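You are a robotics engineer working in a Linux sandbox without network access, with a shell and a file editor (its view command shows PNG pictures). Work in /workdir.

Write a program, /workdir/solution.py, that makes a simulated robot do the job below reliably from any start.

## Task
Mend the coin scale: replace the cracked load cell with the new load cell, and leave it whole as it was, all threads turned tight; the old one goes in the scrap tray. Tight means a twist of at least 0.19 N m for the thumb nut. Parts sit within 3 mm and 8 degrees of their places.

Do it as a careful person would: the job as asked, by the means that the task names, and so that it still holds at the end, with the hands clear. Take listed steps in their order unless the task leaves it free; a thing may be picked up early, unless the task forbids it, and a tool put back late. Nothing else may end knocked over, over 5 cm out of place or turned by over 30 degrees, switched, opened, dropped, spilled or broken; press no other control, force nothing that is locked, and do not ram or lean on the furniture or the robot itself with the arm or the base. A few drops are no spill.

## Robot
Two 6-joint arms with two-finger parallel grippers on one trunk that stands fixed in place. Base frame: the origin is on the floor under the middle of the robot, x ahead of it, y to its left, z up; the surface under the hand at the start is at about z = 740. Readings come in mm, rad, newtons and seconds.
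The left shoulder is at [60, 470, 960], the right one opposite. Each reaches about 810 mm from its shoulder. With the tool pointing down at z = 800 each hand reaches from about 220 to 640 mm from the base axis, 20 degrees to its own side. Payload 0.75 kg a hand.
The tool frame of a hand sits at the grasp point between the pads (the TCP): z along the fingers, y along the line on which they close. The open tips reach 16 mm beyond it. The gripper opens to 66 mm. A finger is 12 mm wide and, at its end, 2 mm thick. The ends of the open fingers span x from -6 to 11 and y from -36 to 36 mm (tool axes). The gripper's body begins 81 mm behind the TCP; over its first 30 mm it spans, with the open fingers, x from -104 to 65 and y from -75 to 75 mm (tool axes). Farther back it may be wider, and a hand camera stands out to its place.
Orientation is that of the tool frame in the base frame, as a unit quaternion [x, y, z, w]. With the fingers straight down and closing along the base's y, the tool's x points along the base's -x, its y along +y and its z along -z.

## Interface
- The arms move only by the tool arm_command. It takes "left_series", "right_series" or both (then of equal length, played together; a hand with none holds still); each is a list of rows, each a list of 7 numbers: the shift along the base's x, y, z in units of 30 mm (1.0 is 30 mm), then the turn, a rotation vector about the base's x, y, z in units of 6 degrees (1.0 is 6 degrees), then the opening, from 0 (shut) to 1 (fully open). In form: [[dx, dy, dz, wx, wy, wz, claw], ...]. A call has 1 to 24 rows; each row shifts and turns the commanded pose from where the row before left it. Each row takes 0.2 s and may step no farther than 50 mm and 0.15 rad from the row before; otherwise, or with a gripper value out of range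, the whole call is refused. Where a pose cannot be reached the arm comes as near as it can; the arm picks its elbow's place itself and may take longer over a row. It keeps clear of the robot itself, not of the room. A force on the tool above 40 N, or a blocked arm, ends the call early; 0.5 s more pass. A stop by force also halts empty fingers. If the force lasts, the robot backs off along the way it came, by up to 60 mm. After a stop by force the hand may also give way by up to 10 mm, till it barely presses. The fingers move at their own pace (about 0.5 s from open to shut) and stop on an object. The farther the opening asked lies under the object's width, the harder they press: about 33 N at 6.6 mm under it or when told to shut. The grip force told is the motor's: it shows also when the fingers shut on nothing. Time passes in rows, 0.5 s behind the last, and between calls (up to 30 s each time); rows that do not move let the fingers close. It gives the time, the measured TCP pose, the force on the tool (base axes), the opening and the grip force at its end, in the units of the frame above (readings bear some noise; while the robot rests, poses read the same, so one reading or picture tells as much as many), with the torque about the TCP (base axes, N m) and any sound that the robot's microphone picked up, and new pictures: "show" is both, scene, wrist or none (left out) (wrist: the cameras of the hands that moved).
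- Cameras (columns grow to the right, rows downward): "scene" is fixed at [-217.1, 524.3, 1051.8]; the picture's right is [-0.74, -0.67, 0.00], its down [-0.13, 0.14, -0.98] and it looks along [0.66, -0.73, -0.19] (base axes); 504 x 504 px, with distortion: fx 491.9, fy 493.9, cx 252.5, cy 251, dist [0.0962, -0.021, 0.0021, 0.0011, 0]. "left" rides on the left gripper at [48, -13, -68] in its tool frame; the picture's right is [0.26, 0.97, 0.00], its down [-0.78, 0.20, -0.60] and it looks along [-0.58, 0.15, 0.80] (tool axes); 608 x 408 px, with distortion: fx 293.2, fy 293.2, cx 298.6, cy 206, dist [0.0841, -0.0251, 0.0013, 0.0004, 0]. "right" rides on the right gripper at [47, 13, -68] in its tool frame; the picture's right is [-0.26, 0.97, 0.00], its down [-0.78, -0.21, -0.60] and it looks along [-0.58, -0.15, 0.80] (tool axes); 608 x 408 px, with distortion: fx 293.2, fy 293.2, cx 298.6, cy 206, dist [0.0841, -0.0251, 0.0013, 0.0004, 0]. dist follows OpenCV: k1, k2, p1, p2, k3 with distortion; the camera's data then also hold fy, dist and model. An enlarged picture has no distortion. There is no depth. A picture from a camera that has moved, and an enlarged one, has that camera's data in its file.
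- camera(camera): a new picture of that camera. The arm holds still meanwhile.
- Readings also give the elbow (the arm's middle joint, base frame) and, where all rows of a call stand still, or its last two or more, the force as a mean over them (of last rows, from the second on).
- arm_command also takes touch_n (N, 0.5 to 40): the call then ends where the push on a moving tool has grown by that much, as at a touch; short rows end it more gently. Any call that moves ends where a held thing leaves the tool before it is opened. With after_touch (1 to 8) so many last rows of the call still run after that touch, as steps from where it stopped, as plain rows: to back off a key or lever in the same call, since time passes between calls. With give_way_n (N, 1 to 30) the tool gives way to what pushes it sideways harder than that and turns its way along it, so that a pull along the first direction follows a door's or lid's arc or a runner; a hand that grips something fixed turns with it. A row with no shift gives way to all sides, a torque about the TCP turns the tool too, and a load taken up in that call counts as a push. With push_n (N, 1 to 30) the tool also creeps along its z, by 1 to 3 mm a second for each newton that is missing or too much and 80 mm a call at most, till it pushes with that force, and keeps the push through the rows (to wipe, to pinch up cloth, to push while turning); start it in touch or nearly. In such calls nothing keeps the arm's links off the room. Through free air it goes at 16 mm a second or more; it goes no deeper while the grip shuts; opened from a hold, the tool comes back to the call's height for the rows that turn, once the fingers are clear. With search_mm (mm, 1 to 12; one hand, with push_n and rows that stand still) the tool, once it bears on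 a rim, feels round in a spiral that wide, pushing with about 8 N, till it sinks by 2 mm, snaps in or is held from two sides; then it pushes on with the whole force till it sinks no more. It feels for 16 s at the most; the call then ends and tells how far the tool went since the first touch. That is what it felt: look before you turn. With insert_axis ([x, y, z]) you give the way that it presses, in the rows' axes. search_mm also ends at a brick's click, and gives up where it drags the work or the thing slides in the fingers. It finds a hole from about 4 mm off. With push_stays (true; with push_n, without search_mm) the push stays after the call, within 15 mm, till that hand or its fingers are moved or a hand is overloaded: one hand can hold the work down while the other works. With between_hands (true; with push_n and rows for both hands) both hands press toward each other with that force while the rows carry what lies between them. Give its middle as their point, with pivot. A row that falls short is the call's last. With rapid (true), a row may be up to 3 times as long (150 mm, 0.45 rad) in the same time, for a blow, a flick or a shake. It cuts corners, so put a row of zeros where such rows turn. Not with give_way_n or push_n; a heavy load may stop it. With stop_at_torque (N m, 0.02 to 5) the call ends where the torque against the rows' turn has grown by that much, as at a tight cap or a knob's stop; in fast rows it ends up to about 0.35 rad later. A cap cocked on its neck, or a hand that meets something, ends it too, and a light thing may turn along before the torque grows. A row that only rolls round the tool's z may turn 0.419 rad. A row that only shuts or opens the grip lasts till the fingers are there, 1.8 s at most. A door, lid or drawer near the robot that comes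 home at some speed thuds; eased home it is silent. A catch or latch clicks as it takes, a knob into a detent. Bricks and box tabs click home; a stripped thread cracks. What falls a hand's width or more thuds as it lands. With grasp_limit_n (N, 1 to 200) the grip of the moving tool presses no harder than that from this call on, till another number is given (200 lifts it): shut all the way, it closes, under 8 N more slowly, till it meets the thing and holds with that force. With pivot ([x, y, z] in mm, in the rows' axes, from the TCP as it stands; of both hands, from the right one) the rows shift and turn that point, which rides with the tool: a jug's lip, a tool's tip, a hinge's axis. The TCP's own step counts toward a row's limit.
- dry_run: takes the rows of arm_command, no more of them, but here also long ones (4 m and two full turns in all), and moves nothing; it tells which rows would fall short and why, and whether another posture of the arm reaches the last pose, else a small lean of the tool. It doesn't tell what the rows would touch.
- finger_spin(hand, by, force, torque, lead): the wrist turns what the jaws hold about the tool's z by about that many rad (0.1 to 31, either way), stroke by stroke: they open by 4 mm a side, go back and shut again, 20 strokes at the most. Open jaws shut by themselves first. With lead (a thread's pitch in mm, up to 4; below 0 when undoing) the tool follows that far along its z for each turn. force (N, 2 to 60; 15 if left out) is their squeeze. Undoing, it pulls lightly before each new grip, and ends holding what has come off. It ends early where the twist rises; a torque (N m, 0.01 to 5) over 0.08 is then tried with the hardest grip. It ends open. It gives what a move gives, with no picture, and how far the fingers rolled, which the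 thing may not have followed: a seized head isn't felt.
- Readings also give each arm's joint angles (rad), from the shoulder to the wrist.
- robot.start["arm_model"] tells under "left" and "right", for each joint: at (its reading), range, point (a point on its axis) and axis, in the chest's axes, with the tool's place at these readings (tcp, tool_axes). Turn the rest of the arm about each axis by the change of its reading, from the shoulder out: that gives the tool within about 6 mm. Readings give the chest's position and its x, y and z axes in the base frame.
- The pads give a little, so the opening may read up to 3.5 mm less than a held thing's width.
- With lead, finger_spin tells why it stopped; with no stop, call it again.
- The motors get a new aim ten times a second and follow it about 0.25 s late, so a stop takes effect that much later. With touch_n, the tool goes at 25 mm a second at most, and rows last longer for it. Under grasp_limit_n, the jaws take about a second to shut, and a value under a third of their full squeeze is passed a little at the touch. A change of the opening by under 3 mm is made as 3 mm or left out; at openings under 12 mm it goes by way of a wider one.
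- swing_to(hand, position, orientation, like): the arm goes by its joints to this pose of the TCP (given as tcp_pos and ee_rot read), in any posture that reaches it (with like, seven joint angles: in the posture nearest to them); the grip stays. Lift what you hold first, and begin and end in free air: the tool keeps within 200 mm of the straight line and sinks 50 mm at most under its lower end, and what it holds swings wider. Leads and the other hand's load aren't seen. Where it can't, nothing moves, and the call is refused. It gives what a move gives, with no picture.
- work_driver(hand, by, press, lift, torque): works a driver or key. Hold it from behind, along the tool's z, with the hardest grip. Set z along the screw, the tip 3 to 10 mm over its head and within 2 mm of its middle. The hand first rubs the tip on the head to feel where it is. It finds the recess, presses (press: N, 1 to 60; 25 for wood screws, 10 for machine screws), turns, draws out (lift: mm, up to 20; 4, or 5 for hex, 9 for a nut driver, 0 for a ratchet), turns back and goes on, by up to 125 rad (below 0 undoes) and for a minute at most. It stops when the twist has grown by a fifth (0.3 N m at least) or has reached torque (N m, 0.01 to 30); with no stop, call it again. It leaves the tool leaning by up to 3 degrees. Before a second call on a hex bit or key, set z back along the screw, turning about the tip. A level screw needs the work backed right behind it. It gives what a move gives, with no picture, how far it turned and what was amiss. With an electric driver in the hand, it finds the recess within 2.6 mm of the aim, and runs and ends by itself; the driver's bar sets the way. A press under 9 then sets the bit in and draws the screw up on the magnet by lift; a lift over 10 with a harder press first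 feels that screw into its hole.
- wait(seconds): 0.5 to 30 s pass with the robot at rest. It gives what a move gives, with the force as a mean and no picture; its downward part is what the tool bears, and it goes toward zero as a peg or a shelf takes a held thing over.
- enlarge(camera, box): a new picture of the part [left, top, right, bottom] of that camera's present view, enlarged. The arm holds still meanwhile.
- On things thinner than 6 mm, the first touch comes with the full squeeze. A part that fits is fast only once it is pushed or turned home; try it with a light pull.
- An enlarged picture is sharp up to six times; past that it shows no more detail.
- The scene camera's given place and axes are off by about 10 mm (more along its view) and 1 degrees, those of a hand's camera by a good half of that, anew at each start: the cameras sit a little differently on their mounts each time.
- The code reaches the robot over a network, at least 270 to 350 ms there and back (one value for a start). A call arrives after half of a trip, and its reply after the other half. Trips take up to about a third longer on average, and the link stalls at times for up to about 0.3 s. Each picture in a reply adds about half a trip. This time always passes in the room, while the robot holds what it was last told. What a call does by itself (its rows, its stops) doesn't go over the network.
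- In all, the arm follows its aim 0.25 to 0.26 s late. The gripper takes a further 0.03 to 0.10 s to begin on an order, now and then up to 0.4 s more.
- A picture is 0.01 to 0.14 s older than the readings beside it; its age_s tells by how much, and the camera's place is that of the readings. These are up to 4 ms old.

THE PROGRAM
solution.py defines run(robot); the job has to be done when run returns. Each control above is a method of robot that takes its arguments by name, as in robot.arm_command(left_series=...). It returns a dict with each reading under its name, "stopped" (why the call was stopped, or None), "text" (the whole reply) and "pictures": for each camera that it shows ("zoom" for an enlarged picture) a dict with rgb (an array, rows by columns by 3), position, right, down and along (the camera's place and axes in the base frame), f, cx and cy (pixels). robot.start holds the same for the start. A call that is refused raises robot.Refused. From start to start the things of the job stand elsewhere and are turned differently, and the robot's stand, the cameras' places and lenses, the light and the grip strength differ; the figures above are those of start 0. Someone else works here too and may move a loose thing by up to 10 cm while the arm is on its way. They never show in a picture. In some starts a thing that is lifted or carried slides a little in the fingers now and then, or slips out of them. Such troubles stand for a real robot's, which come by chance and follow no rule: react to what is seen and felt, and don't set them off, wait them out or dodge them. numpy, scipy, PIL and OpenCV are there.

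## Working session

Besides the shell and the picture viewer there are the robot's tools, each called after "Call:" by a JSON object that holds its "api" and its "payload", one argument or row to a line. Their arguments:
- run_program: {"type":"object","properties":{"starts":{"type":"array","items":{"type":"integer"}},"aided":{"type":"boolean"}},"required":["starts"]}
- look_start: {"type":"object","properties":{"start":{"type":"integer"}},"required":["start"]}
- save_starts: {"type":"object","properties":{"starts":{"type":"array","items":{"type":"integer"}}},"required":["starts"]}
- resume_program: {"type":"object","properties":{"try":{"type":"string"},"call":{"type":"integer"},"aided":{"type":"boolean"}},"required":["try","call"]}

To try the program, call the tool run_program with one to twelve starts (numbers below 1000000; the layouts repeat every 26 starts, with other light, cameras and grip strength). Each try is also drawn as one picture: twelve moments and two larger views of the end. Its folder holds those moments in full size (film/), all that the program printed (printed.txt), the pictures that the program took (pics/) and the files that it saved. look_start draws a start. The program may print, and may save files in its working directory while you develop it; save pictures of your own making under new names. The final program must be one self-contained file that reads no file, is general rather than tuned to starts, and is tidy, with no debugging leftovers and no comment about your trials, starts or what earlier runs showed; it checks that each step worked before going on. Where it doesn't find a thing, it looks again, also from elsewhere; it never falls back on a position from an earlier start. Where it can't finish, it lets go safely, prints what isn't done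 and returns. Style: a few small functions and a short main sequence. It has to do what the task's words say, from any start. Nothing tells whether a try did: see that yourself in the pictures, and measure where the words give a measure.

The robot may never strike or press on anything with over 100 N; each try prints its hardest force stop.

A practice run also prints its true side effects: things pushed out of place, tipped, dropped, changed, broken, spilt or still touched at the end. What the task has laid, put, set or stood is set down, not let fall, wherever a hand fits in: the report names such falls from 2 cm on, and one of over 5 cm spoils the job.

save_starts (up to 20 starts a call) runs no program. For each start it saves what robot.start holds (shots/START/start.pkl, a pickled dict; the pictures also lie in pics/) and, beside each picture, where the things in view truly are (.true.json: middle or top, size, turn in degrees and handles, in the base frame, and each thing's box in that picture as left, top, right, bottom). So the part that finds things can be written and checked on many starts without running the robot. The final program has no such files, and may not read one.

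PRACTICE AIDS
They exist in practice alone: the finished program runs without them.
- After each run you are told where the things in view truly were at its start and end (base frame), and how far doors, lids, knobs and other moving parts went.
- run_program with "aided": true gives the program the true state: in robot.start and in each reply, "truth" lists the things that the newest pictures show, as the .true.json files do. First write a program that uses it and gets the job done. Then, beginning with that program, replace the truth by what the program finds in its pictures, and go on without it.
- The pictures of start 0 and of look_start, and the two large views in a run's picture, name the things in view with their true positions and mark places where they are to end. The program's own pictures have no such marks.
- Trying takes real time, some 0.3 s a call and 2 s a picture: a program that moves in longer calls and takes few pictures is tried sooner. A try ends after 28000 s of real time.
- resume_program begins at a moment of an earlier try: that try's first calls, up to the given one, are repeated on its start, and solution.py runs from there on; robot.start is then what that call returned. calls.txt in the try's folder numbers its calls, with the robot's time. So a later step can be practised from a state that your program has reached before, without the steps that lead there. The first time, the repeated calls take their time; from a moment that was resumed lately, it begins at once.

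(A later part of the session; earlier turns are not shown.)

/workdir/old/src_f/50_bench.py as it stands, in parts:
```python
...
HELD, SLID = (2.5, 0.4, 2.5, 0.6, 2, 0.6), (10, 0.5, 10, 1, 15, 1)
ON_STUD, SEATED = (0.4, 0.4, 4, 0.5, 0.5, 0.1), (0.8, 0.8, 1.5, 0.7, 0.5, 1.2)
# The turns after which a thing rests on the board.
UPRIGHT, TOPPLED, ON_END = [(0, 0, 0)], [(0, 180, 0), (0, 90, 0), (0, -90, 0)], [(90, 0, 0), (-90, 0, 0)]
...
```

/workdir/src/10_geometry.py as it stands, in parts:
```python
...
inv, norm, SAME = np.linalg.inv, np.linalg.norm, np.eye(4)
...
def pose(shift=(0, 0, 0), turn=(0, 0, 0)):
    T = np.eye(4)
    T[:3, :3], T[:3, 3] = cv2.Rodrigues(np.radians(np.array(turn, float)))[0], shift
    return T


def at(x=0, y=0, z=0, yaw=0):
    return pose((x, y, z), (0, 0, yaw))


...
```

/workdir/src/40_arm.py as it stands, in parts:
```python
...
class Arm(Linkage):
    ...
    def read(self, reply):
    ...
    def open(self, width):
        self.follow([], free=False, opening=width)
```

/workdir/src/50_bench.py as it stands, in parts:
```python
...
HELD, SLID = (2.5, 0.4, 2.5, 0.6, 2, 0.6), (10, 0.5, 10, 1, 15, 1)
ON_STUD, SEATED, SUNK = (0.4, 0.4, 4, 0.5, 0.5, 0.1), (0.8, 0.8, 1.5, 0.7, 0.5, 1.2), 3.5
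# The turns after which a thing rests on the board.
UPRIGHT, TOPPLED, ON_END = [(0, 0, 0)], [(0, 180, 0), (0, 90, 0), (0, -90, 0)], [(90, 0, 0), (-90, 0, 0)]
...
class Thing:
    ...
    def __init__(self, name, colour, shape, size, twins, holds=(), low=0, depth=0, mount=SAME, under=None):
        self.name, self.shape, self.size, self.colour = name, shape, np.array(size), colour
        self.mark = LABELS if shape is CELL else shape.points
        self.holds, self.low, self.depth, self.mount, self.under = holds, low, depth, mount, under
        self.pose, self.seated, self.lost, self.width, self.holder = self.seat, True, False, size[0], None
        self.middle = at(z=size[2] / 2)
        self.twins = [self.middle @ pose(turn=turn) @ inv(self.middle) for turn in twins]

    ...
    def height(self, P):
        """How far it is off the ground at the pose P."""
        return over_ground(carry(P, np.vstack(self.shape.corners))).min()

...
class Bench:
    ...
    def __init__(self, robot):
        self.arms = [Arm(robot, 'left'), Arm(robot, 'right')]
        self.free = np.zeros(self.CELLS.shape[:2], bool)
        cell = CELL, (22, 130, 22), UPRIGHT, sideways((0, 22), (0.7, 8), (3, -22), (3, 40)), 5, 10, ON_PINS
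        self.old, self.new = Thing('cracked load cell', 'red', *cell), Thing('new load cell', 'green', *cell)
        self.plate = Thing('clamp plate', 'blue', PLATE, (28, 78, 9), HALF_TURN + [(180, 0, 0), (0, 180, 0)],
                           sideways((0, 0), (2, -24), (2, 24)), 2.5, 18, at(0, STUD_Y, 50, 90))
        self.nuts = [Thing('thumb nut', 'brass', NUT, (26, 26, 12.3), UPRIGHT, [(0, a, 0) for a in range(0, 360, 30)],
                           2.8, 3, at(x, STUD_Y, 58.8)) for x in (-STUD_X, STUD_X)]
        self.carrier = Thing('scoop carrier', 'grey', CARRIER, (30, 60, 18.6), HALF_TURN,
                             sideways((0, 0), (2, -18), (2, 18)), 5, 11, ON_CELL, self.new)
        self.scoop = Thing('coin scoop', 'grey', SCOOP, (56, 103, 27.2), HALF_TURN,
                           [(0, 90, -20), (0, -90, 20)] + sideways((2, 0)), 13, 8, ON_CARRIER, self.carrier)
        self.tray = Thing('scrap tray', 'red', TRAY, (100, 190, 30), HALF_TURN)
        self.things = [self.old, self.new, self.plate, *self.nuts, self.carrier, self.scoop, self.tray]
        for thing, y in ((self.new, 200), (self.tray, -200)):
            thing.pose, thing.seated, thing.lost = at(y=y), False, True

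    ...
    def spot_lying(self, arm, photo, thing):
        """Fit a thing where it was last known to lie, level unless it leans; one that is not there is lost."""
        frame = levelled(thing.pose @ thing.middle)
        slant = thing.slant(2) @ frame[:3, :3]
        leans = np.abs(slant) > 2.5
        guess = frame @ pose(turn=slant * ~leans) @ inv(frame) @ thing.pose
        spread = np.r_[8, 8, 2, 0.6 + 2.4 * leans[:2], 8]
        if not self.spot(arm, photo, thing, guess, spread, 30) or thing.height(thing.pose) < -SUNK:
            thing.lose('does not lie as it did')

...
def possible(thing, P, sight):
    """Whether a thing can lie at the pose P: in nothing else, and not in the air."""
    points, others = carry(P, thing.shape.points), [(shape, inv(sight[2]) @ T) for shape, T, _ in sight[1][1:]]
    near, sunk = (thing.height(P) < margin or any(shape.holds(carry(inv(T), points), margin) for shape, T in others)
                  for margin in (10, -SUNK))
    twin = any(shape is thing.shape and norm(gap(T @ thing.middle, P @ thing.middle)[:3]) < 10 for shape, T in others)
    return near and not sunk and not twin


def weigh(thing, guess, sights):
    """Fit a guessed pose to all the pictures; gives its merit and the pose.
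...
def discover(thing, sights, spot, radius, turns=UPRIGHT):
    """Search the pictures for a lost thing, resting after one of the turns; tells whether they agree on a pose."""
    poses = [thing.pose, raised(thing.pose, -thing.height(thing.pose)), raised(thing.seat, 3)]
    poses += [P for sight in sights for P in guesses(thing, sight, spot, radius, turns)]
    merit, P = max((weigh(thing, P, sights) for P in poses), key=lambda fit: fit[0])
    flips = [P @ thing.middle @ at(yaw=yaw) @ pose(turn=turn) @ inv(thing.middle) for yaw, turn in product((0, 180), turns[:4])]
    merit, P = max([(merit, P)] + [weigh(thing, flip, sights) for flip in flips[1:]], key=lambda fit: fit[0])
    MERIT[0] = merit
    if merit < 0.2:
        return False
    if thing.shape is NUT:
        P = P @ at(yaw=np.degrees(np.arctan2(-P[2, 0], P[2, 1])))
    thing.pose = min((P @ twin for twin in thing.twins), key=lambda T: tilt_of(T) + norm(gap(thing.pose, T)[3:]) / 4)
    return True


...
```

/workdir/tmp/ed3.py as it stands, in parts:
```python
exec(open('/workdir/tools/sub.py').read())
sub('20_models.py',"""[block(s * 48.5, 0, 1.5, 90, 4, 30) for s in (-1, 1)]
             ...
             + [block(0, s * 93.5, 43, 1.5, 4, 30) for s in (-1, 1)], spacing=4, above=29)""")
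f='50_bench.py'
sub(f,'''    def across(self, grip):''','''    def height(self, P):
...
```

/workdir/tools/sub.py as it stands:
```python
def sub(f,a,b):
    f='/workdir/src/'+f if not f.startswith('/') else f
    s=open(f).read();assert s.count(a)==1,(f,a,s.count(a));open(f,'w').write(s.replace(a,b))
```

View /workdir/tmp/a.png

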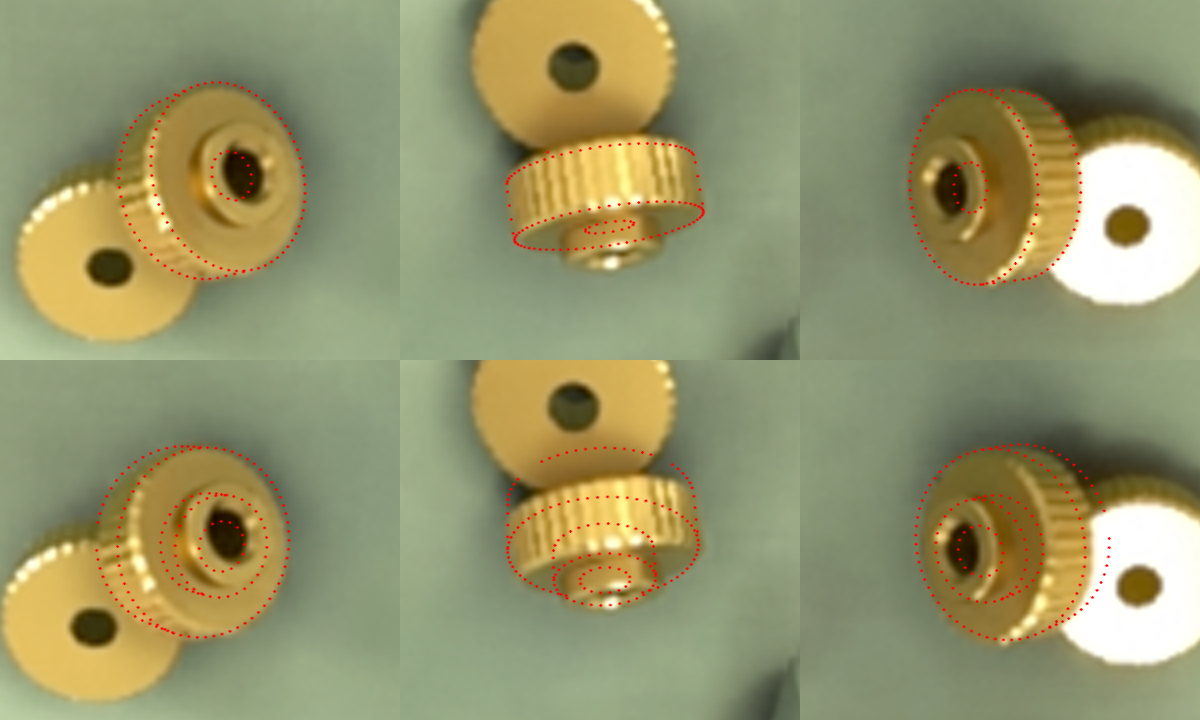

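```bash
cd /workdir && cat > tmp/ed4.py <<'EOF'
exec(open('/workdir/tools/sub.py').read())
f='50_bench.py'
sub(f,"ON_STUD, SEATED, SUNK = (0.4, 0.4, 4, 0.5, 0.5, 0.1), (0.8, 0.8, 1.5, 0.7, 0.5, 1.2), 3.5\n","ON_STUD, SEATED = (0.4, 0.4, 4, 0.5, 0.5, 0.1), (0.8, 0.8, 1.5, 0.7, 0.5, 1.2)\n")
sub(f,"        self.middle = at(z=size[2] / 2)\n","        self.middle, self.blur = at(z=size[2] / 2), 2.5 + norm(size) / 40\n")
sub(f,"thing.height(thing.pose) < -SUNK","thing.height(thing.pose) < -thing.blur")
sub(f,"for margin in (10, -SUNK))","for margin in (10, -thing.blur))")
sub(f,'''    merit, P = max((weigh(thing, P, sights) for P in poses), key=lambda fit: fit[0])
    flips = [P @ thing.middle @ at(yaw=yaw) @ pose(turn=turn) @ inv(thing.middle) for yaw, turn in product((0, 180), turns[:4])]
    merit, P = max([(merit, P)] + [weigh(thing, flip, sights) for flip in flips[1:]], key=lambda fit: fit[0])
''','''    core = pose(thing.shape.corners[0].mean(0))
    for _ in range(3):
        merit, P = max((weigh(thing, P, sights) for P in poses), key=lambda fit: fit[0])
        poses = [P @ core @ at(yaw=yaw) @ pose(turn=turn) @ inv(core) for yaw, turn in product((0, 180), turns[:4])]
''')
EOF
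python3 tmp/ed4.py; export OMP_NUM_THREADS=1 OPENBLAS_NUM_THREADS=1;  (python3 tools/disc.py 024_start46:245:252 024_start44:120:135:143:179:187 024_start43 020_start43:69 020_start42 020_start48 > tmp/d1.txt 2>&1 & SURVEY=1 python3 tools/disc.py 020_start4{1,5} 024_start4{1,3,4,6} > tmp/d2.txt 2>&1; wait); cat tmp/d1.txt tmp/d2.txt | sed 's/ load cell//;s/scrap //;s/last.*\]//;s/_start/_/' | cut -c1-140; grep -l "'disc'" runs/019*/log.pkl; grep -E "discover|TROUBLE" runs/019_start{0,1,2,14,22,6}/log.txt | cut -c1-170 | head -30
```

```text
024_46 245 thumb nut 3 was True [ 46. 163.  16.] | now True 1.00 [ 44.4 164.7  17. ] up [-0.   0.6 -0.8] yaw 63  3.6s
024_46 252 thumb nut 3 was True [ 51. 159.   1.] | now True 0.33 [ 52.1 158.9   2. ] up [0.   0.44 0.9 ] yaw -134  3.4s
024_44 120 thumb nut 2 was False  | now True 0.58 [28.3 72.8 59.7] up [-0.    0.05  1.  ] yaw -5  2.6s
024_44 135 thumb nut 3 was False  | now True 0.24 [25.9 73.3 62.2] up [-0.    0.07  1.  ] yaw -73  1.9s
024_44 143 thumb nut 3 was False  | now False 0.00  0.5s
024_44 179 thumb nut 3 was False  | now False 0.10  0.6s
024_44 187 thumb nut 3 was False  | now False 0.00  1.5s
024_43 242 thumb nut 3 was True [  38. -258.    0.] | now True 0.87 [  37.6 -258.1    0.3] up [0.   0.04 1.  ] yaw -103  5.0s
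024_43 249 thumb nut 3 was True [  38. -258.    1.] | now True 0.92 [  37.7 -258.2    0.5] up [0.   0.02 1.  ] yaw -152  5.0s
020_43 69 scoop carrier 3 was True [-52.   2.   0.] | now True 1.04 [ -0.3 -25.   49.9] up [-0.  0.  1.] yaw 1  5.3s
020_42 610 scoop carrier 3 was True [ -32. -332.    1.] | now True 0.68 [ -32.2 -332.1    0.6] up [0.01 0.03 1.  ] yaw -1  5.4s
020_42 617 scoop carrier 3 was True [ -33. -333.    0.] | now True 0.51 [ -32.8 -332.8   -0.1] up [-0.01 -0.01  1.  ] yaw -1  5.8s
020_48 512 scoop carrier 3 was False  | now True 0.94 [ -0.4 -24.6  50.2] up [0.01 0.04 1.  ] yaw 3  5.2s
020_48 518 scoop carrier 3 was False  | now True 0.53 [ -0.4 -25.   50.2] up [ 0.01 -0.    1.  ] yaw 2  3.8s
020_48 525 scoop carrier 3 was False  | now False -0.03  4.6s
020_48 532 scoop carrier 3 was True [-52. -69.   3.] | now False 0.00  3.7s
020_48 540 scoop carrier 3 was True [-55. -77.  19.] | now True 0.92 [ -0.3 -24.8  50. ] up [-0.    0.01  1.  ] yaw 5  3.7s
020_41 21 new 5 was False  | now False 0.00  0.6s
020_41 21 tray 5 was True [-116. -251.   -3.] | now True 1.24 [-116.3 -250.4   -1.5] up [-0.03  0.01  1.  ] yaw 0  4.1s
020_41 40 new 5 was True [-130.  235.    6.] | now True 1.14 [-130.3  235.4    5.6] up [0.04 0.   1.  ] yaw 0  2.9s
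020_45 22 new 5 was False  | now False 0.00  0.6s
020_45 22 tray 5 was True [-115. -250.   -4.] | now True 1.05 [-115.2 -250.8   -2.1] up [-0.    0.01  1.  ] yaw 0  4.0s
020_45 33 new 1 was True [-40. 218.   4.] | now True 0.24 [-23.3 212.8   7.6] up [ 0.71 -0.04  0.7 ] yaw -16  0.6s
024_41 21 new 5 was False  | now False 0.00  0.4s
024_41 21 tray 5 was True [-116. -251.   -3.] | now True 1.27 [-116.2 -250.4   -1.8] up [-0.02  0.01  1.  ] yaw 0  4.5s
024_41 40 new 5 was True [-130.  235.    6.] | now True 1.11 [-130.1  235.5    5.5] up [0.04 0.   1.  ] yaw 0  3.2s
024_43 21 new 5 was False  | now False 0.00  0.5s
024_43 21 tray 5 was True [-114. -251.   -4.] | now True 1.17 [-115.1 -250.7   -1.7] up [-0.   -0.01  1.  ] yaw 0  4.8s
024_43 38 new 4 was True [-57. 226.  -1.] | now True 1.13 [-57.3 225.6  -1.2] up [0.01 0.   1.  ] yaw 173  2.7s
024_44 21 new 5 was False  | now False 0.00  0.5s
024_44 21 tray 5 was True [-115. -251.   -1.] | now True 1.08 [-115. -251.    0.] up [-0.01 -0.    1.  ] yaw 0  4.1s
024_44 40 new 5 was True [-134.  218.    6.] | now True 1.59 [-134.9  217.5    5.5] up [ 0.02 -0.01  1.  ] yaw 21  3.7s
024_46 21 new 5 was False  | now False 0.00  0.5s
024_46 21 tray 5 was True [-115. -250.   -2.] | now True 1.41 [-115.2 -250.8   -1.6] up [-0.    0.01  1.  ] yaw 0  4.5s
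024_46 38 new 4 was True [-37. 212.   1.] | now True 1.25 [-37.2 211.4   1. ] up [-0.01  0.03  1.  ] yaw 33  2.6s
runs/019_start0/log.txt:[13 29s]   discover new load cell 
runs/019_start0/log.txt:[13 29s]   discover scrap tray 
runs/019_start0/log.txt:[15 34s]   discover new load cell 
runs/019_start0/log.txt:[15 34s]   discover scrap tray 
runs/019_start0/log.txt:[17 39s]   discover new load cell 
runs/019_start0/log.txt:[17 39s]   discover scrap tray 
runs/019_start0/log.txt:[19 43s]   discover new load cell 
runs/019_start0/log.txt:[19 43s]   discover scrap tray 
runs/019_start0/log.txt:[21 46s]   discover new load cell 
runs/019_start0/log.txt:[21 46s]   discover scrap tray [-114.75 -250.46   -4.57    2.24    0.37    0.42]
runs/019_start0/log.txt:[32 70s]   discover new load cell [-110.1   237.91    4.31   -6.79   -0.16    9.23]
runs/019_start1/log.txt:[12 24s]   discover new load cell 
runs/019_start1/log.txt:[12 24s]   discover scrap tray 
runs/019_start1/log.txt:[14 28s]   discover new load cell 
runs/019_start1/log.txt:[14 28s]   discover scrap tray 
runs/019_start1/log.txt:[16 32s]   discover new load cell 
runs/019_start1/log.txt:[16 32s]   discover scrap tray [-115.49 -251.56   -3.19    0.02   -0.1    -0.08]
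runs/019_start1/log.txt:[27 56s]   discover new load cell [-165.55  226.19    1.27   -0.73    1.77  -83.91]
runs/019_start2/log.txt:[12 25s]   discover new load cell 
runs/019_start2/log.txt:[12 25s]   discover scrap tray 
runs/019_start2/log.txt:[14 30s]   discover new load cell 
runs/019_start2/log.txt:[14 30s]   discover scrap tray 
runs/019_start2/log.txt:[16 36s]   discover new load cell 
runs/019_start2/log.txt:[16 36s]   discover scrap tray 
runs/019_start2/log.txt:[18 40s]   discover new load cell 
runs/019_start2/log.txt:[18 40s]   discover scrap tray 
runs/019_start2/log.txt:[20 44s]   discover new load cell 
runs/019_start2/log.txt:[20 44s]   discover scrap tray [-114.62 -250.25   -2.98    1.53   -0.25    0.21]
runs/019_start2/log.txt:[31 64s]   discover new load cell [-16.05 212.16   0.81   0.9    0.23  11.88]
runs/019_start14/log.txt:[12 26s]   discover new load cell 
```

```bash
cd /workdir && wc -l src/*.py && ls && ls tools exp dev
```

```text
  160 src/10_geometry.py
   48 src/20_models.py
  202 src/30_photo.py
  238 src/40_arm.py
  317 src/50_bench.py
  365 src/60_skills.py
  136 src/70_nuts.py
  107 src/80_main.py
 1573 total
dev
exp
old
pics
runs
shots
solution.py
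src
start0
tmp
tools
dev:
log.py

exp:
e1.py
e10.py
e11.py
e12.py
e2.py
e3.py
e4.py
e5.py
e6.py
e7.py
e8.py
e9.py
kin.py
lib0.py
lib1.py

tools:
build.py
dev.py
disc.py
fake.py
fakes.sh
mk.py
moves.py
plancheck.py
pmodel.py
runlib.py
sheet.py
show.py
sub.py
table.py
tile.py
```

```bash
cd /workdir && cat src/10*.py src/20*.py src/30*.py
```

```text
import copy
from functools import lru_cache
from itertools import islice, product

import cv2
import numpy as np
from scipy.spatial import ConvexHull
from scipy.spatial.transform import Rotation

inv, norm, SAME = np.linalg.inv, np.linalg.norm, np.eye(4)


# ---------------------------------------------------------------- poses (4 x 4; mm, degrees)

def pose(shift=(0, 0, 0), turn=(0, 0, 0)):
    T = np.eye(4)
    T[:3, :3], T[:3, 3] = cv2.Rodrigues(np.radians(np.array(turn, float)))[0], shift
    return T


def at(x=0, y=0, z=0, yaw=0):
    return pose((x, y, z), (0, 0, yaw))


def turn_of(T):
    return Rotation.from_matrix(T[:3, :3]).as_rotvec(degrees=True)


def six(T):
    return np.r_[T[:3, 3], turn_of(T)]


def gap(A, B):
    """The shift and turn, in the outer axes, that take pose A to pose B."""
    return np.r_[B[:3, 3] - A[:3, 3], turn_of(B @ inv(A))]


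def nudged(T, step):
    """The pose T after a shift, and a turn about its own origin, both in the outer axes."""
    return pose(T[:3, 3] + step[:3], step[3:]) @ pose(-T[:3, 3]) @ T


def carry(T, points):
    return np.asarray(points, float) @ T[:3, :3].T + T[:3, 3]


def raised(T, height):
    return at(z=height) @ T


def yaw_of(T):
    return np.degrees(np.arctan2(T[1, 0] - T[0, 1], T[0, 0] + T[1, 1]))


def levelled(T):
    return at(*T[:3, 3], yaw_of(T))


def tilt_of(T):
    return np.degrees(np.arccos(np.clip(T[2, 2], -1, 1)))


# ---------------------------------------------------------------- shapes

def overlap(points, others, margin):
    """Whether the boxes round two sets of points come that near."""
    return (points.min(0) < others.max(0) + margin).all() and (others.min(0) < points.max(0) + margin).all()


def ring(x, y, z, half_x, half_y, radius=0, steps=6):
    """The outline of a level rectangle with round corners."""
    points = []
    for k, (sx, sy) in enumerate([(1, 1), (-1, 1), (-1, -1), (1, -1)]):
        for a in (k + np.linspace(0, 1, steps + 1 if radius else 1)) * np.pi / 2:
            points.append((x + sx * (half_x - radius) + radius * np.cos(a),
                           y + sy * (half_y - radius) + radius * np.sin(a), z))
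    return np.array(points)


def circle(x, y, z, radius):
    return ring(x, y, z, radius, radius, radius, 8 if radius > 6 else 4)


def block(x, y, half_x, half_y, bottom, top, radius=0):
    return np.vstack([ring(x, y, z, half_x, half_y, radius) for z in (bottom, top)])


def slab(x, y, half_x, half_y, bottom, top, radius):
    """A block with all its edges rounded."""
    rings = []
    for a in np.radians([0, 30, 60, 90]):
        out, rise = radius * np.cos(a) + 0.05, radius * (1 - np.sin(a))
        rings += [ring(x, y, z, half_x - radius + out, half_y - radius + out, out, 3)
                  for z in (bottom + rise, top - rise)]
    return np.vstack(rings)


def post(x, y, radius, bottom, top):
    return np.vstack([circle(x, y, z, radius) for z in (bottom, top)])


def pin(x, y, radius, bottom, top):
    """A post with a round tip."""
    return np.vstack([post(x, y, radius, bottom, top - radius), circle(x, y, top - 0.4 * radius, 0.8 * radius),
                      circle(x, y, top, 0.3 * radius)])


class Shape:
    """Convex solids and outlines drawn on them, as the edge points that a camera can see."""

    def __init__(self, solids, outlines=(), spacing=2.0, above=-np.inf):
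        self.corners, self.planes, edges = [np.array(s, float) for s in solids], [], []
        for points in self.corners:
            hull = ConvexHull(points)
            self.planes.append(np.unique(hull.equations.round(5), axis=0))
            for i, j in ((i, j) for i, near in enumerate(hull.neighbors) for j in near if i < j):
                n, m = hull.equations[[i, j], :3]
                if n @ m < 0.9995:
                    a, b = points[np.intersect1d(hull.simplices[i], hull.simplices[j])]
                    edges.append((a, b, n, m, n @ m < 0.8))
        for line, n in outlines:
            edges += [(a, b, n, n, True) for a, b in zip(line, np.roll(line, 1, 0)) if norm(a - b) > 1e-6]
        rows = []
        for a, b, n, m, sharp in edges:
            count = int(np.ceil(norm(b - a) / spacing))
            rows += [np.r_[a + (b - a) * (k + 0.5) / count, (b - a) / count, n, m, sharp] for k in range(count)]
        rows = np.array([row for row in rows if row[2] > above])
        self.points, self.steps, self.sharp = rows[:, :3], rows[:, 3:6], rows[:, 12] > 0
        self.normals = rows[:, 6:12].reshape(-1, 2, 3)

    def hides(self, eye, points, margin=-0.25):
        """Which points lie behind the solids, grown by margin, as seen from eye."""
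        hidden = np.zeros(len(points), bool)
        for planes in self.planes:
            start = planes[:, :3] @ eye + planes[:, 3] - margin
            slope = (points - eye) @ planes[:, :3].T
            cut = -start / np.where(np.abs(slope) < 1e-9, 1e-9, slope)
            enter = np.where(slope < 0, cut, 0).max(1).clip(0)
            hidden |= enter < np.where(slope >= 0, cut, 1).min(1).clip(None, 1)
        return hidden

    def holds(self, points, margin):
        """Whether any of the points lies in the solids, grown by margin."""
        return any(((points @ planes[:, :3].T + planes[:, 3]).max(1) < margin).any() for planes in self.planes)

    def seen_from(self, eye):
        facing = np.einsum('ijk,ik->ij', self.normals, eye - self.points) > 0
        index = np.flatnonzero(np.where(self.sharp, facing.any(1), facing[:, 0] != facing[:, 1]))
        return index[~self.hides(eye, self.points[index])]


def joined(placed):
    """One shape out of several (shape, pose)."""
    whole = copy.copy(placed[0][0])
    whole.planes = [planes @ inv(T) for shape, T in placed for planes in shape.planes]
    whole.points = np.vstack([carry(T, shape.points) for shape, T in placed])
    whole.steps = np.vstack([shape.steps @ T[:3, :3].T for shape, T in placed])
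    whole.normals = np.vstack([shape.normals @ T[:3, :3].T for shape, T in placed])
    whole.sharp = np.concatenate([shape.sharp for shape, _ in placed])
    return whole
# ---------------------------------------------------------------- the things, in their own axes
# The scale's axes start on the board under the middle of its base; y runs toward the clamp.

UP, DOWN = np.array([0, 0, 1.0]), pose(turn=(0, 180, 0))
STUD_X, STUD_Y, STUD_TOP = 28, 72, 68
ON_PINS, ON_CELL, ON_CARRIER, IN_TRAY = at(0, 27, 28), at(0, -52, 22), at(z=11.9), at(z=4)
THREAD, PITCH = 6, 1

BASE = Shape([slab(0, 0, 68, 108.1, 3.3, 15.9, 3.8), slab(0, 71.9, 37.9, 21.9, 14, 28, 1.2),
              slab(-53.2, -33, 12.9, 64.9, 13, 24.6, 1.9), post(0, -25, 5.9, 15.9, 26.4)]
             + [block(s * 72.2, 0, 3.8, 64.5, 0, 4.4) for s in (-1, 1)]
             + [block(0, s * 112.4, 40.7, 3.6, 0, 4.4) for s in (-1, 1)]
             + [post(s * STUD_X, STUD_Y, 2.9, 28, STUD_TOP) for s in (-1, 1)]
             + [pin(0, STUD_Y + s * 12, 3, 28, 38) for s in (-1, 1)],
             [(ring(-53.2, -0.9, 24.9, 7.6, 24.9, 1.5), UP), (ring(0, STUD_Y, 28, 5.9, 5.9), UP)], above=5)
CELL = Shape([block(0, 0, 10.9, 64.85, 0, 22), block(0, -52, 5, 5, 22, 32.5)],
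             [(circle(0, y, 22, 3.6), UP) for y in (33, 57)]
             + [(ring(0, 0, 22, 8, 15), UP), (ring(0, -30, 22, 9, 13), UP)])
LABELS = np.array([(x, y, 22) for x, y in product((-6, 0, 6), range(-41, -17, 3))]
                  + [(x, y, z) for x, y, z in product((-10.9, 10.9), range(-48, -26, 3), (5, 11, 17))])
PLATE = Shape([block(0, 0, 13.85, 38.85, 0.25, 8.7)],
              [(circle(0, y, z, 4), n) for y in (-STUD_X, STUD_X) for z, n in ((8.7, UP), (0.25, -UP))])
NUT = Shape([post(0, 0, 12.9, 4.6, 12.3), post(0, 0, 6.8, 0, 4.6)],
            [(circle(0, 0, 12.3, 3.4), UP), (circle(0, 0, 0, 3.4), -UP)])
CARRIER = Shape([block(0, 0, 15, 29.95, 0, 18.6)], [(ring(0, 0, 0, 5.8, 5.8), -UP)])
SCOOP = Shape([np.vstack([block(0, 0, 28, 51.4, 12.9, 27.2, 10.3), ring(0, 0, 8.9, 26.1, 49.5, 8.4)]),
               block(0, 0, 16.5, 32.4, 0, 8.9)])
TRAY = Shape([block(0, 0, 50, 95, 0, 4)] + [block(s * 48.5, 0, 1.5, 88, 4, 30) for s in (-1, 1)]
             + [block(0, s * 93.5, 43, 1.5, 4, 30) for s in (-1, 1)], spacing=4, above=29)

FINGER = np.array([(-1.9, 0.25, 16.9), (8, 0.25, 16.9), (-1.9, 1.8, 16.9), (8, 1.8, 16.9),
                   (-20.6, 5.25, -36.3), (18.7, 5.25, -36.3), (-20.6, 24.6, -36.3), (18.7, 24.6, -36.3),
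                   (-26, 7, -56), (26, 7, -51), (-26, 32, -56), (26, 32, -51)])
PALM = Shape([block(0, 0, 32, 75, -111, -78), block(-65, 0, 40, 35, -140, -81), block(50, 0, 16, 30, -90, -56)],
             spacing=8)
BEHIND = Shape([[(x, y, z) for x, z in ((110, -20), (310, 340), (500, 340), (500, -20)) for y in (-600, 600)]],
               spacing=200)


def over_ground(points):
    """How high the points are above the board or, beside it, the table."""
    return points[:, 2] + 9 * (np.abs(points[:, :2] - (-45, 0)) > (145, 370)).any(1)


@lru_cache(maxsize=None)
def fingers(width, corners=len(FINGER)):
    """Both fingers in the tool's axes; the first eight corners are the wedges that the camera sees."""
    return Shape([(FINGER[:corners] + [0, width / 2, 0]) * [1, side, 1] for side in (1, -1)], above=-31)
# ---------------------------------------------------------------- finding a known shape in a picture

FAINT, PAD, WIDE = 0.015, 90, (8, 6, 4, 3, 2, 2, 1.4, 1, 1)
# Tests on the logs of green over red, of green over blue, and of the brightness over the board's.
COLOURS = {'board': lambda a, b, c: np.hypot(a - 0.08, b - 0.27) < 0.11,
           'green': lambda a, b, c: (a > 0.25) & (b > 0.08),
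           'blue': lambda a, b, c: (a > 0.15) & (b < -0.12) & (c > -0.9),
           'brass': lambda a, b, c: (b > 0.52) & (a < -0.05),
           'red': lambda a, b, c: (a < -0.35) & (b < 0.25),
           'grey': lambda a, b, c: np.hypot(a + 0.03, b - 0.04) < 0.09}


class Photo:
    """A picture; poses here are in the camera's axes (right, down, along)."""

    def __init__(self, picture):
        self.rgb = np.asarray(picture['rgb'])
        self.size = np.array(self.rgb.shape[1::-1])
        self.focus = np.array([picture['f'], picture.get('fy', picture['f'])])
        self.middle = np.array([picture['cx'], picture['cy']])
        self.dist = np.array(picture.get('dist', np.zeros(5)), float)
        self.told = np.eye(4)
        self.told[:3] = np.column_stack([picture[k] for k in ('right', 'down', 'along', 'position')])
        self.told[:3, :3] = Rotation.from_matrix(self.told[:3, :3]).as_matrix()
        self.smooth = cv2.GaussianBlur(self.rgb.astype(np.float32), (0, 0), 0.8)
        level = cv2.GaussianBlur(self.smooth, (0, 0), 6) + 30
        gx, gy = (cv2.Sobel(self.smooth, cv2.CV_32F, *d, scale=1 / 8) / level for d in ((1, 0), (0, 1)))
        self.slopes = np.dstack([(gx * gx).mean(2), (gx * gy).mean(2), (gy * gy).mean(2)])
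        red, green, blue = np.moveaxis(np.log(self.smooth + 12), 2, 0)
        self.tint, self.maps = np.dstack([green - red, green - blue, green]), {}
        board = np.hypot(green - red - 0.08, green - blue - 0.27) < 0.16
        self.tint -= np.median(self.tint[board], 0) - [0.08, 0.27, 0] if board.sum() > 5000 else [0, 0, 4.9]

    def colour(self, name):
        return COLOURS[name](*np.moveaxis(self.tint, 2, 0))

    def cover(self, blockers):
        """The pixels that these (shape, pose, margin) cover."""
        mask = np.zeros(self.rgb.shape[:2], np.uint8)
        for points in (carry(T, corners) for shape, T, _ in blockers for corners in shape.corners):
            if points[:, 2].min() > 2:
                cv2.fillConvexPoly(mask, cv2.convexHull(self.project(points).astype(np.int32)), 1)
        return cv2.dilate(mask, np.ones((9, 9), np.uint8)) > 0

    def project(self, points):
        xy = points[:, :2] / points[:, 2:].clip(1)
        r2 = (xy ** 2).sum(1, keepdims=True).clip(None, 2)
        k1, k2, p1, p2 = self.dist[:4]
        xy = xy * (1 + k1 * r2 + k2 * r2 ** 2 + 2 * (xy @ [p2, p1]).clip(-1, 1)[:, None]) + r2 * [p2, p1]
        return xy * self.focus + self.middle

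    def rays(self, pixels):
        K = np.array([[self.focus[0], 0, self.middle[0]], [0, self.focus[1], self.middle[1]], [0, 0, 1]])
        xy = cv2.undistortPoints(np.array(pixels, float).reshape(-1, 1, 2), K, self.dist).reshape(-1, 2)
        return np.c_[xy, np.ones(len(xy))]

    def ground(self, view):
        """Where the ray of each pixel meets the board."""
        camera = inv(view)
        rays = self.rays(np.indices(self.size).T) @ camera[:3, :3].T
        return (camera[:2, 3] - camera[2, 3] * rays[:, :2] / rays[:, 2:].clip(None, -0.01)).reshape(*self.size[::-1], 2)

    def inside(self, pixels, border=3):
        return ((pixels > border) & (pixels < self.size - 1 - border)).all(-1)

    @staticmethod
    def edginess(slopes, nx, ny):
        """The tone's slope across the direction (nx, ny), less that along it."""
        xx, xy, yy = np.moveaxis(slopes, -1, 0)
        across = (xx * nx * nx + 2 * xy * nx * ny + yy * ny * ny).clip(0)
        return (np.sqrt(across) - 1.5 * np.sqrt((xx + yy - across).clip(0))).clip(0)

    def profile(self, pixels, normals, offsets):
        grid = (pixels[:, None] + normals[:, None] * offsets[:, None]).astype(np.float32)
        slopes = cv2.remap(self.slopes, grid[..., 0], grid[..., 1], cv2.INTER_CUBIC)
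        return self.edginess(slopes, normals[:, :1], normals[:, 1:])

    def edge_maps(self, blur):
        """How near each pixel is to an edge, for twelve directions of the edge."""
        if blur not in self.maps:
            maps = []
            for a in np.arange(12) * np.pi / 12:
                e = self.edginess(self.slopes, np.cos(a), np.sin(a)).astype(np.float32) ** 2
                e = cv2.dilate(e / (e + FAINT ** 2), np.ones((3, 3)))
                maps.append(cv2.GaussianBlur(e, (0, 0), blur) - 0.6 * cv2.GaussianBlur(e, (0, 0), 3 * blur + 2))
            self.maps[blur] = np.pad(np.array(maps), ((0, 0), (PAD, PAD), (PAD, PAD)))
        return self.maps[blur]

    def outline(self, shape, T, blockers=()):
        """The shape's visible edge points, with their pixels, normals and weights."""
        index = shape.seen_from(inv(T)[:3, 3])
        points = carry(T, shape.points[index])
        pixels = self.project(points)
        keep = self.inside(pixels)
        keep[keep] = ~hidden(points[keep], blockers)
        index, pixels = index[keep], pixels[keep]
        along = 10 * (self.project(carry(T, shape.points[index] + 0.1 * shape.steps[index])) - pixels)
        length = norm(along, axis=1) + 1e-9
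        return shape.points[index], pixels, along[:, ::-1] * [1, -1] / length[:, None], (length / 4).clip(None, 1.5)


def scan(photo, shape, T, blockers, reach, blur=2):
    """Slide the shape's outline over the picture; gives the best score and that shift in pixels."""
    _, pixels, normals, weights = photo.outline(shape, T, blockers)
    if len(pixels) < 12:
        return 0, np.zeros(2)
    maps, reach = photo.edge_maps(blur), int(min(reach, PAD - 2)) // 2 * 2
    bins = np.round(np.arctan2(normals[:, 1], normals[:, 0]) * 12 / np.pi).astype(int) % 12
    total = np.zeros((reach + 1, reach + 1), np.float32)
    for (u, v), b, w in zip(np.round(pixels).astype(int) + PAD, bins, weights.astype(np.float32)):
        total += w * maps[b, v - reach:v + reach + 1:2, u - reach:u + reach + 1:2]
    v, u = np.unravel_index(total.argmax(), total.shape)
    return total.max() / (weights.sum() + 10), np.array([u, v]) * 2.0 - reach


def edge_pull(photo, T, outline, width):
    """Normal equations that draw the outline onto the edges within about width pixels of it."""
    points, pixels, normals, weights = outline
    offsets = np.arange(-np.ceil(2.5 * width + 1), np.ceil(2.5 * width + 1) + 0.1, 0.5)
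    e = photo.profile(pixels, normals, offsets)
    before, here, after = e[:, :-2], e[:, 1:-1], e[:, 2:]
    where = offsets[1:-1] + 0.25 * (after - before) / (2 * here - before - after).clip(1e-6)
    likely = ((here > before) & (here >= after)) * here ** 2 / (here ** 2 + FAINT ** 2)
    likely = likely * np.sqrt(here / (here + 4 * FAINT)) * np.exp(-0.5 * (where / width).clip(-9, 9) ** 2)
    total = likely.sum(1)
    miss = (likely * where.clip(-99, 99)).sum(1) / (total + 1e-9)
    w = weights * total / (total + 0.1) / width ** 2
    moves = [T @ pose(d[:3], d[3:]) for d in 0.01 * np.eye(6)]
    J = np.column_stack([((photo.project(carry(M, points)) - pixels) * normals).sum(1) * 100 for M in moves])
    support = (weights * (total / (total + 0.1))).sum()
    return J.T @ (J * w[:, None]), J.T @ (w * miss), support / (weights.sum() + 5)


def settle(views, T, guess, spread, widths=(4, 3, 2, 2, 1.4, 1.4, 1, 1, 0.8, 0.8)):
    """Fit one pose to views (photo, shape, blockers, to the camera's axes), held near guess by spread (own axes).

    Gives the pose, the share of the outline that found an edge, and the pose's covariance."""
    prior = np.diag(1 / np.square(spread, dtype=float))
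    outlines = None
    for k, width in enumerate(widths):
        if k % 3 == 0:
            outlines = [photo.outline(shape, V @ T, blockers) for photo, shape, blockers, V in views]
        H, g, shares = prior.copy(), prior @ six(inv(T) @ guess), [0]
        for (photo, _, _, V), (points, _, normals, weights) in zip(views, outlines):
            if len(points) > 5:
                outline = points, photo.project(carry(V @ T, points)), normals, weights
                h, pull, share = edge_pull(photo, V @ T, outline, width)
                H, g, shares = H + h, g + pull, shares + [share]
        step = np.linalg.solve(H, g)
        T = T @ pose(step[:3], step[3:])
    return T, sum(shares) / len(views), inv(H)


def find(photo, shape, guess, blockers, spread, reach=0):
    """Fit a shape near its guessed pose, also after sliding it by up to reach pixels."""
    starts = [guess]
    if reach > 4:
        depth = carry(guess, shape.points)[:, 2].mean()
        starts.append(pose(np.r_[scan(photo, shape, guess, blockers, reach)[1] * depth / photo.focus, 0]) @ guess)
    return max((settle([(photo, shape, blockers, SAME)], T, guess, spread) for T in starts), key=lambda fit: fit[1])


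def blobs(mask, near, count):
    """The middles of the mask's patches, large ones in parts, from the pixel near outward."""
    mask = cv2.morphologyEx(mask.astype(np.uint8), cv2.MORPH_OPEN, np.ones((3, 3), np.uint8))
    labels = cv2.connectedComponents(cv2.dilate(mask, np.ones((9, 9), np.uint8)))[1]
    pixels, middles = np.argwhere(mask)[:, ::-1], []
    while len(pixels) and len(middles) < count:
        u, v = pixels[norm(pixels - near, axis=1).argmin()]
        patch = (norm(pixels - (u, v), axis=1) < 90) & (labels[pixels[:, 1], pixels[:, 0]] == labels[v, u])
        middles += [pixels[patch].mean(0)] * int(patch.sum() > 30)
        pixels = pixels[~patch]
    return middles


def hidden(points, blockers):
    """Which points, in the camera's axes, lie behind one of the blockers (shape, pose, margin)."""
    behind = points[:, 2] < 20
    for shape, T, margin in blockers:
        behind |= shape.hides(inv(T)[:3, 3], carry(inv(T), points), margin)
    return behind


def hunt(photo, view, shape, anchor, pixels, blockers, spread, rests=(SAME,)):
    """Fits of a shape whose point anchor shows near one of the pixels, in one of its rests and with any yaw.

    The first of the blockers are the fingers; on the others it may lie."""
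    camera, tries, heights = inv(view), [], np.arange(64, -1, -4)
    for pixel, rest in product(pixels, rests):
        ray, point, scores = photo.rays([pixel])[0], carry(rest, anchor), []
        slope = camera[2, :3] @ ray
        if slope > -0.3:
            continue
        floor = (heights * hidden(np.outer((heights - camera[2, 3]) / slope, ray), blockers[1:])).max()
        depth = (floor + point[2] - camera[2, 3]) / slope
        for yaw in range(0, 360, 9):
            T = view @ at(*carry(camera, depth * ray), yaw) @ pose(-point) @ rest
            score, shift = scan(photo, shape, T, blockers[:1], 26, 3)
            scores.append((score, pose(np.r_[shift * depth / photo.focus, 0]) @ T))
        tries += sorted(scores, key=lambda t: -t[0])[:3]
    best = [T for _, T in sorted(tries, key=lambda t: -t[0])[:5 + len(rests)]]
    return sorted((settle([(photo, shape, blockers, SAME)], T, T, spread, WIDE) for T in best), key=lambda fit: -fit[1])
```

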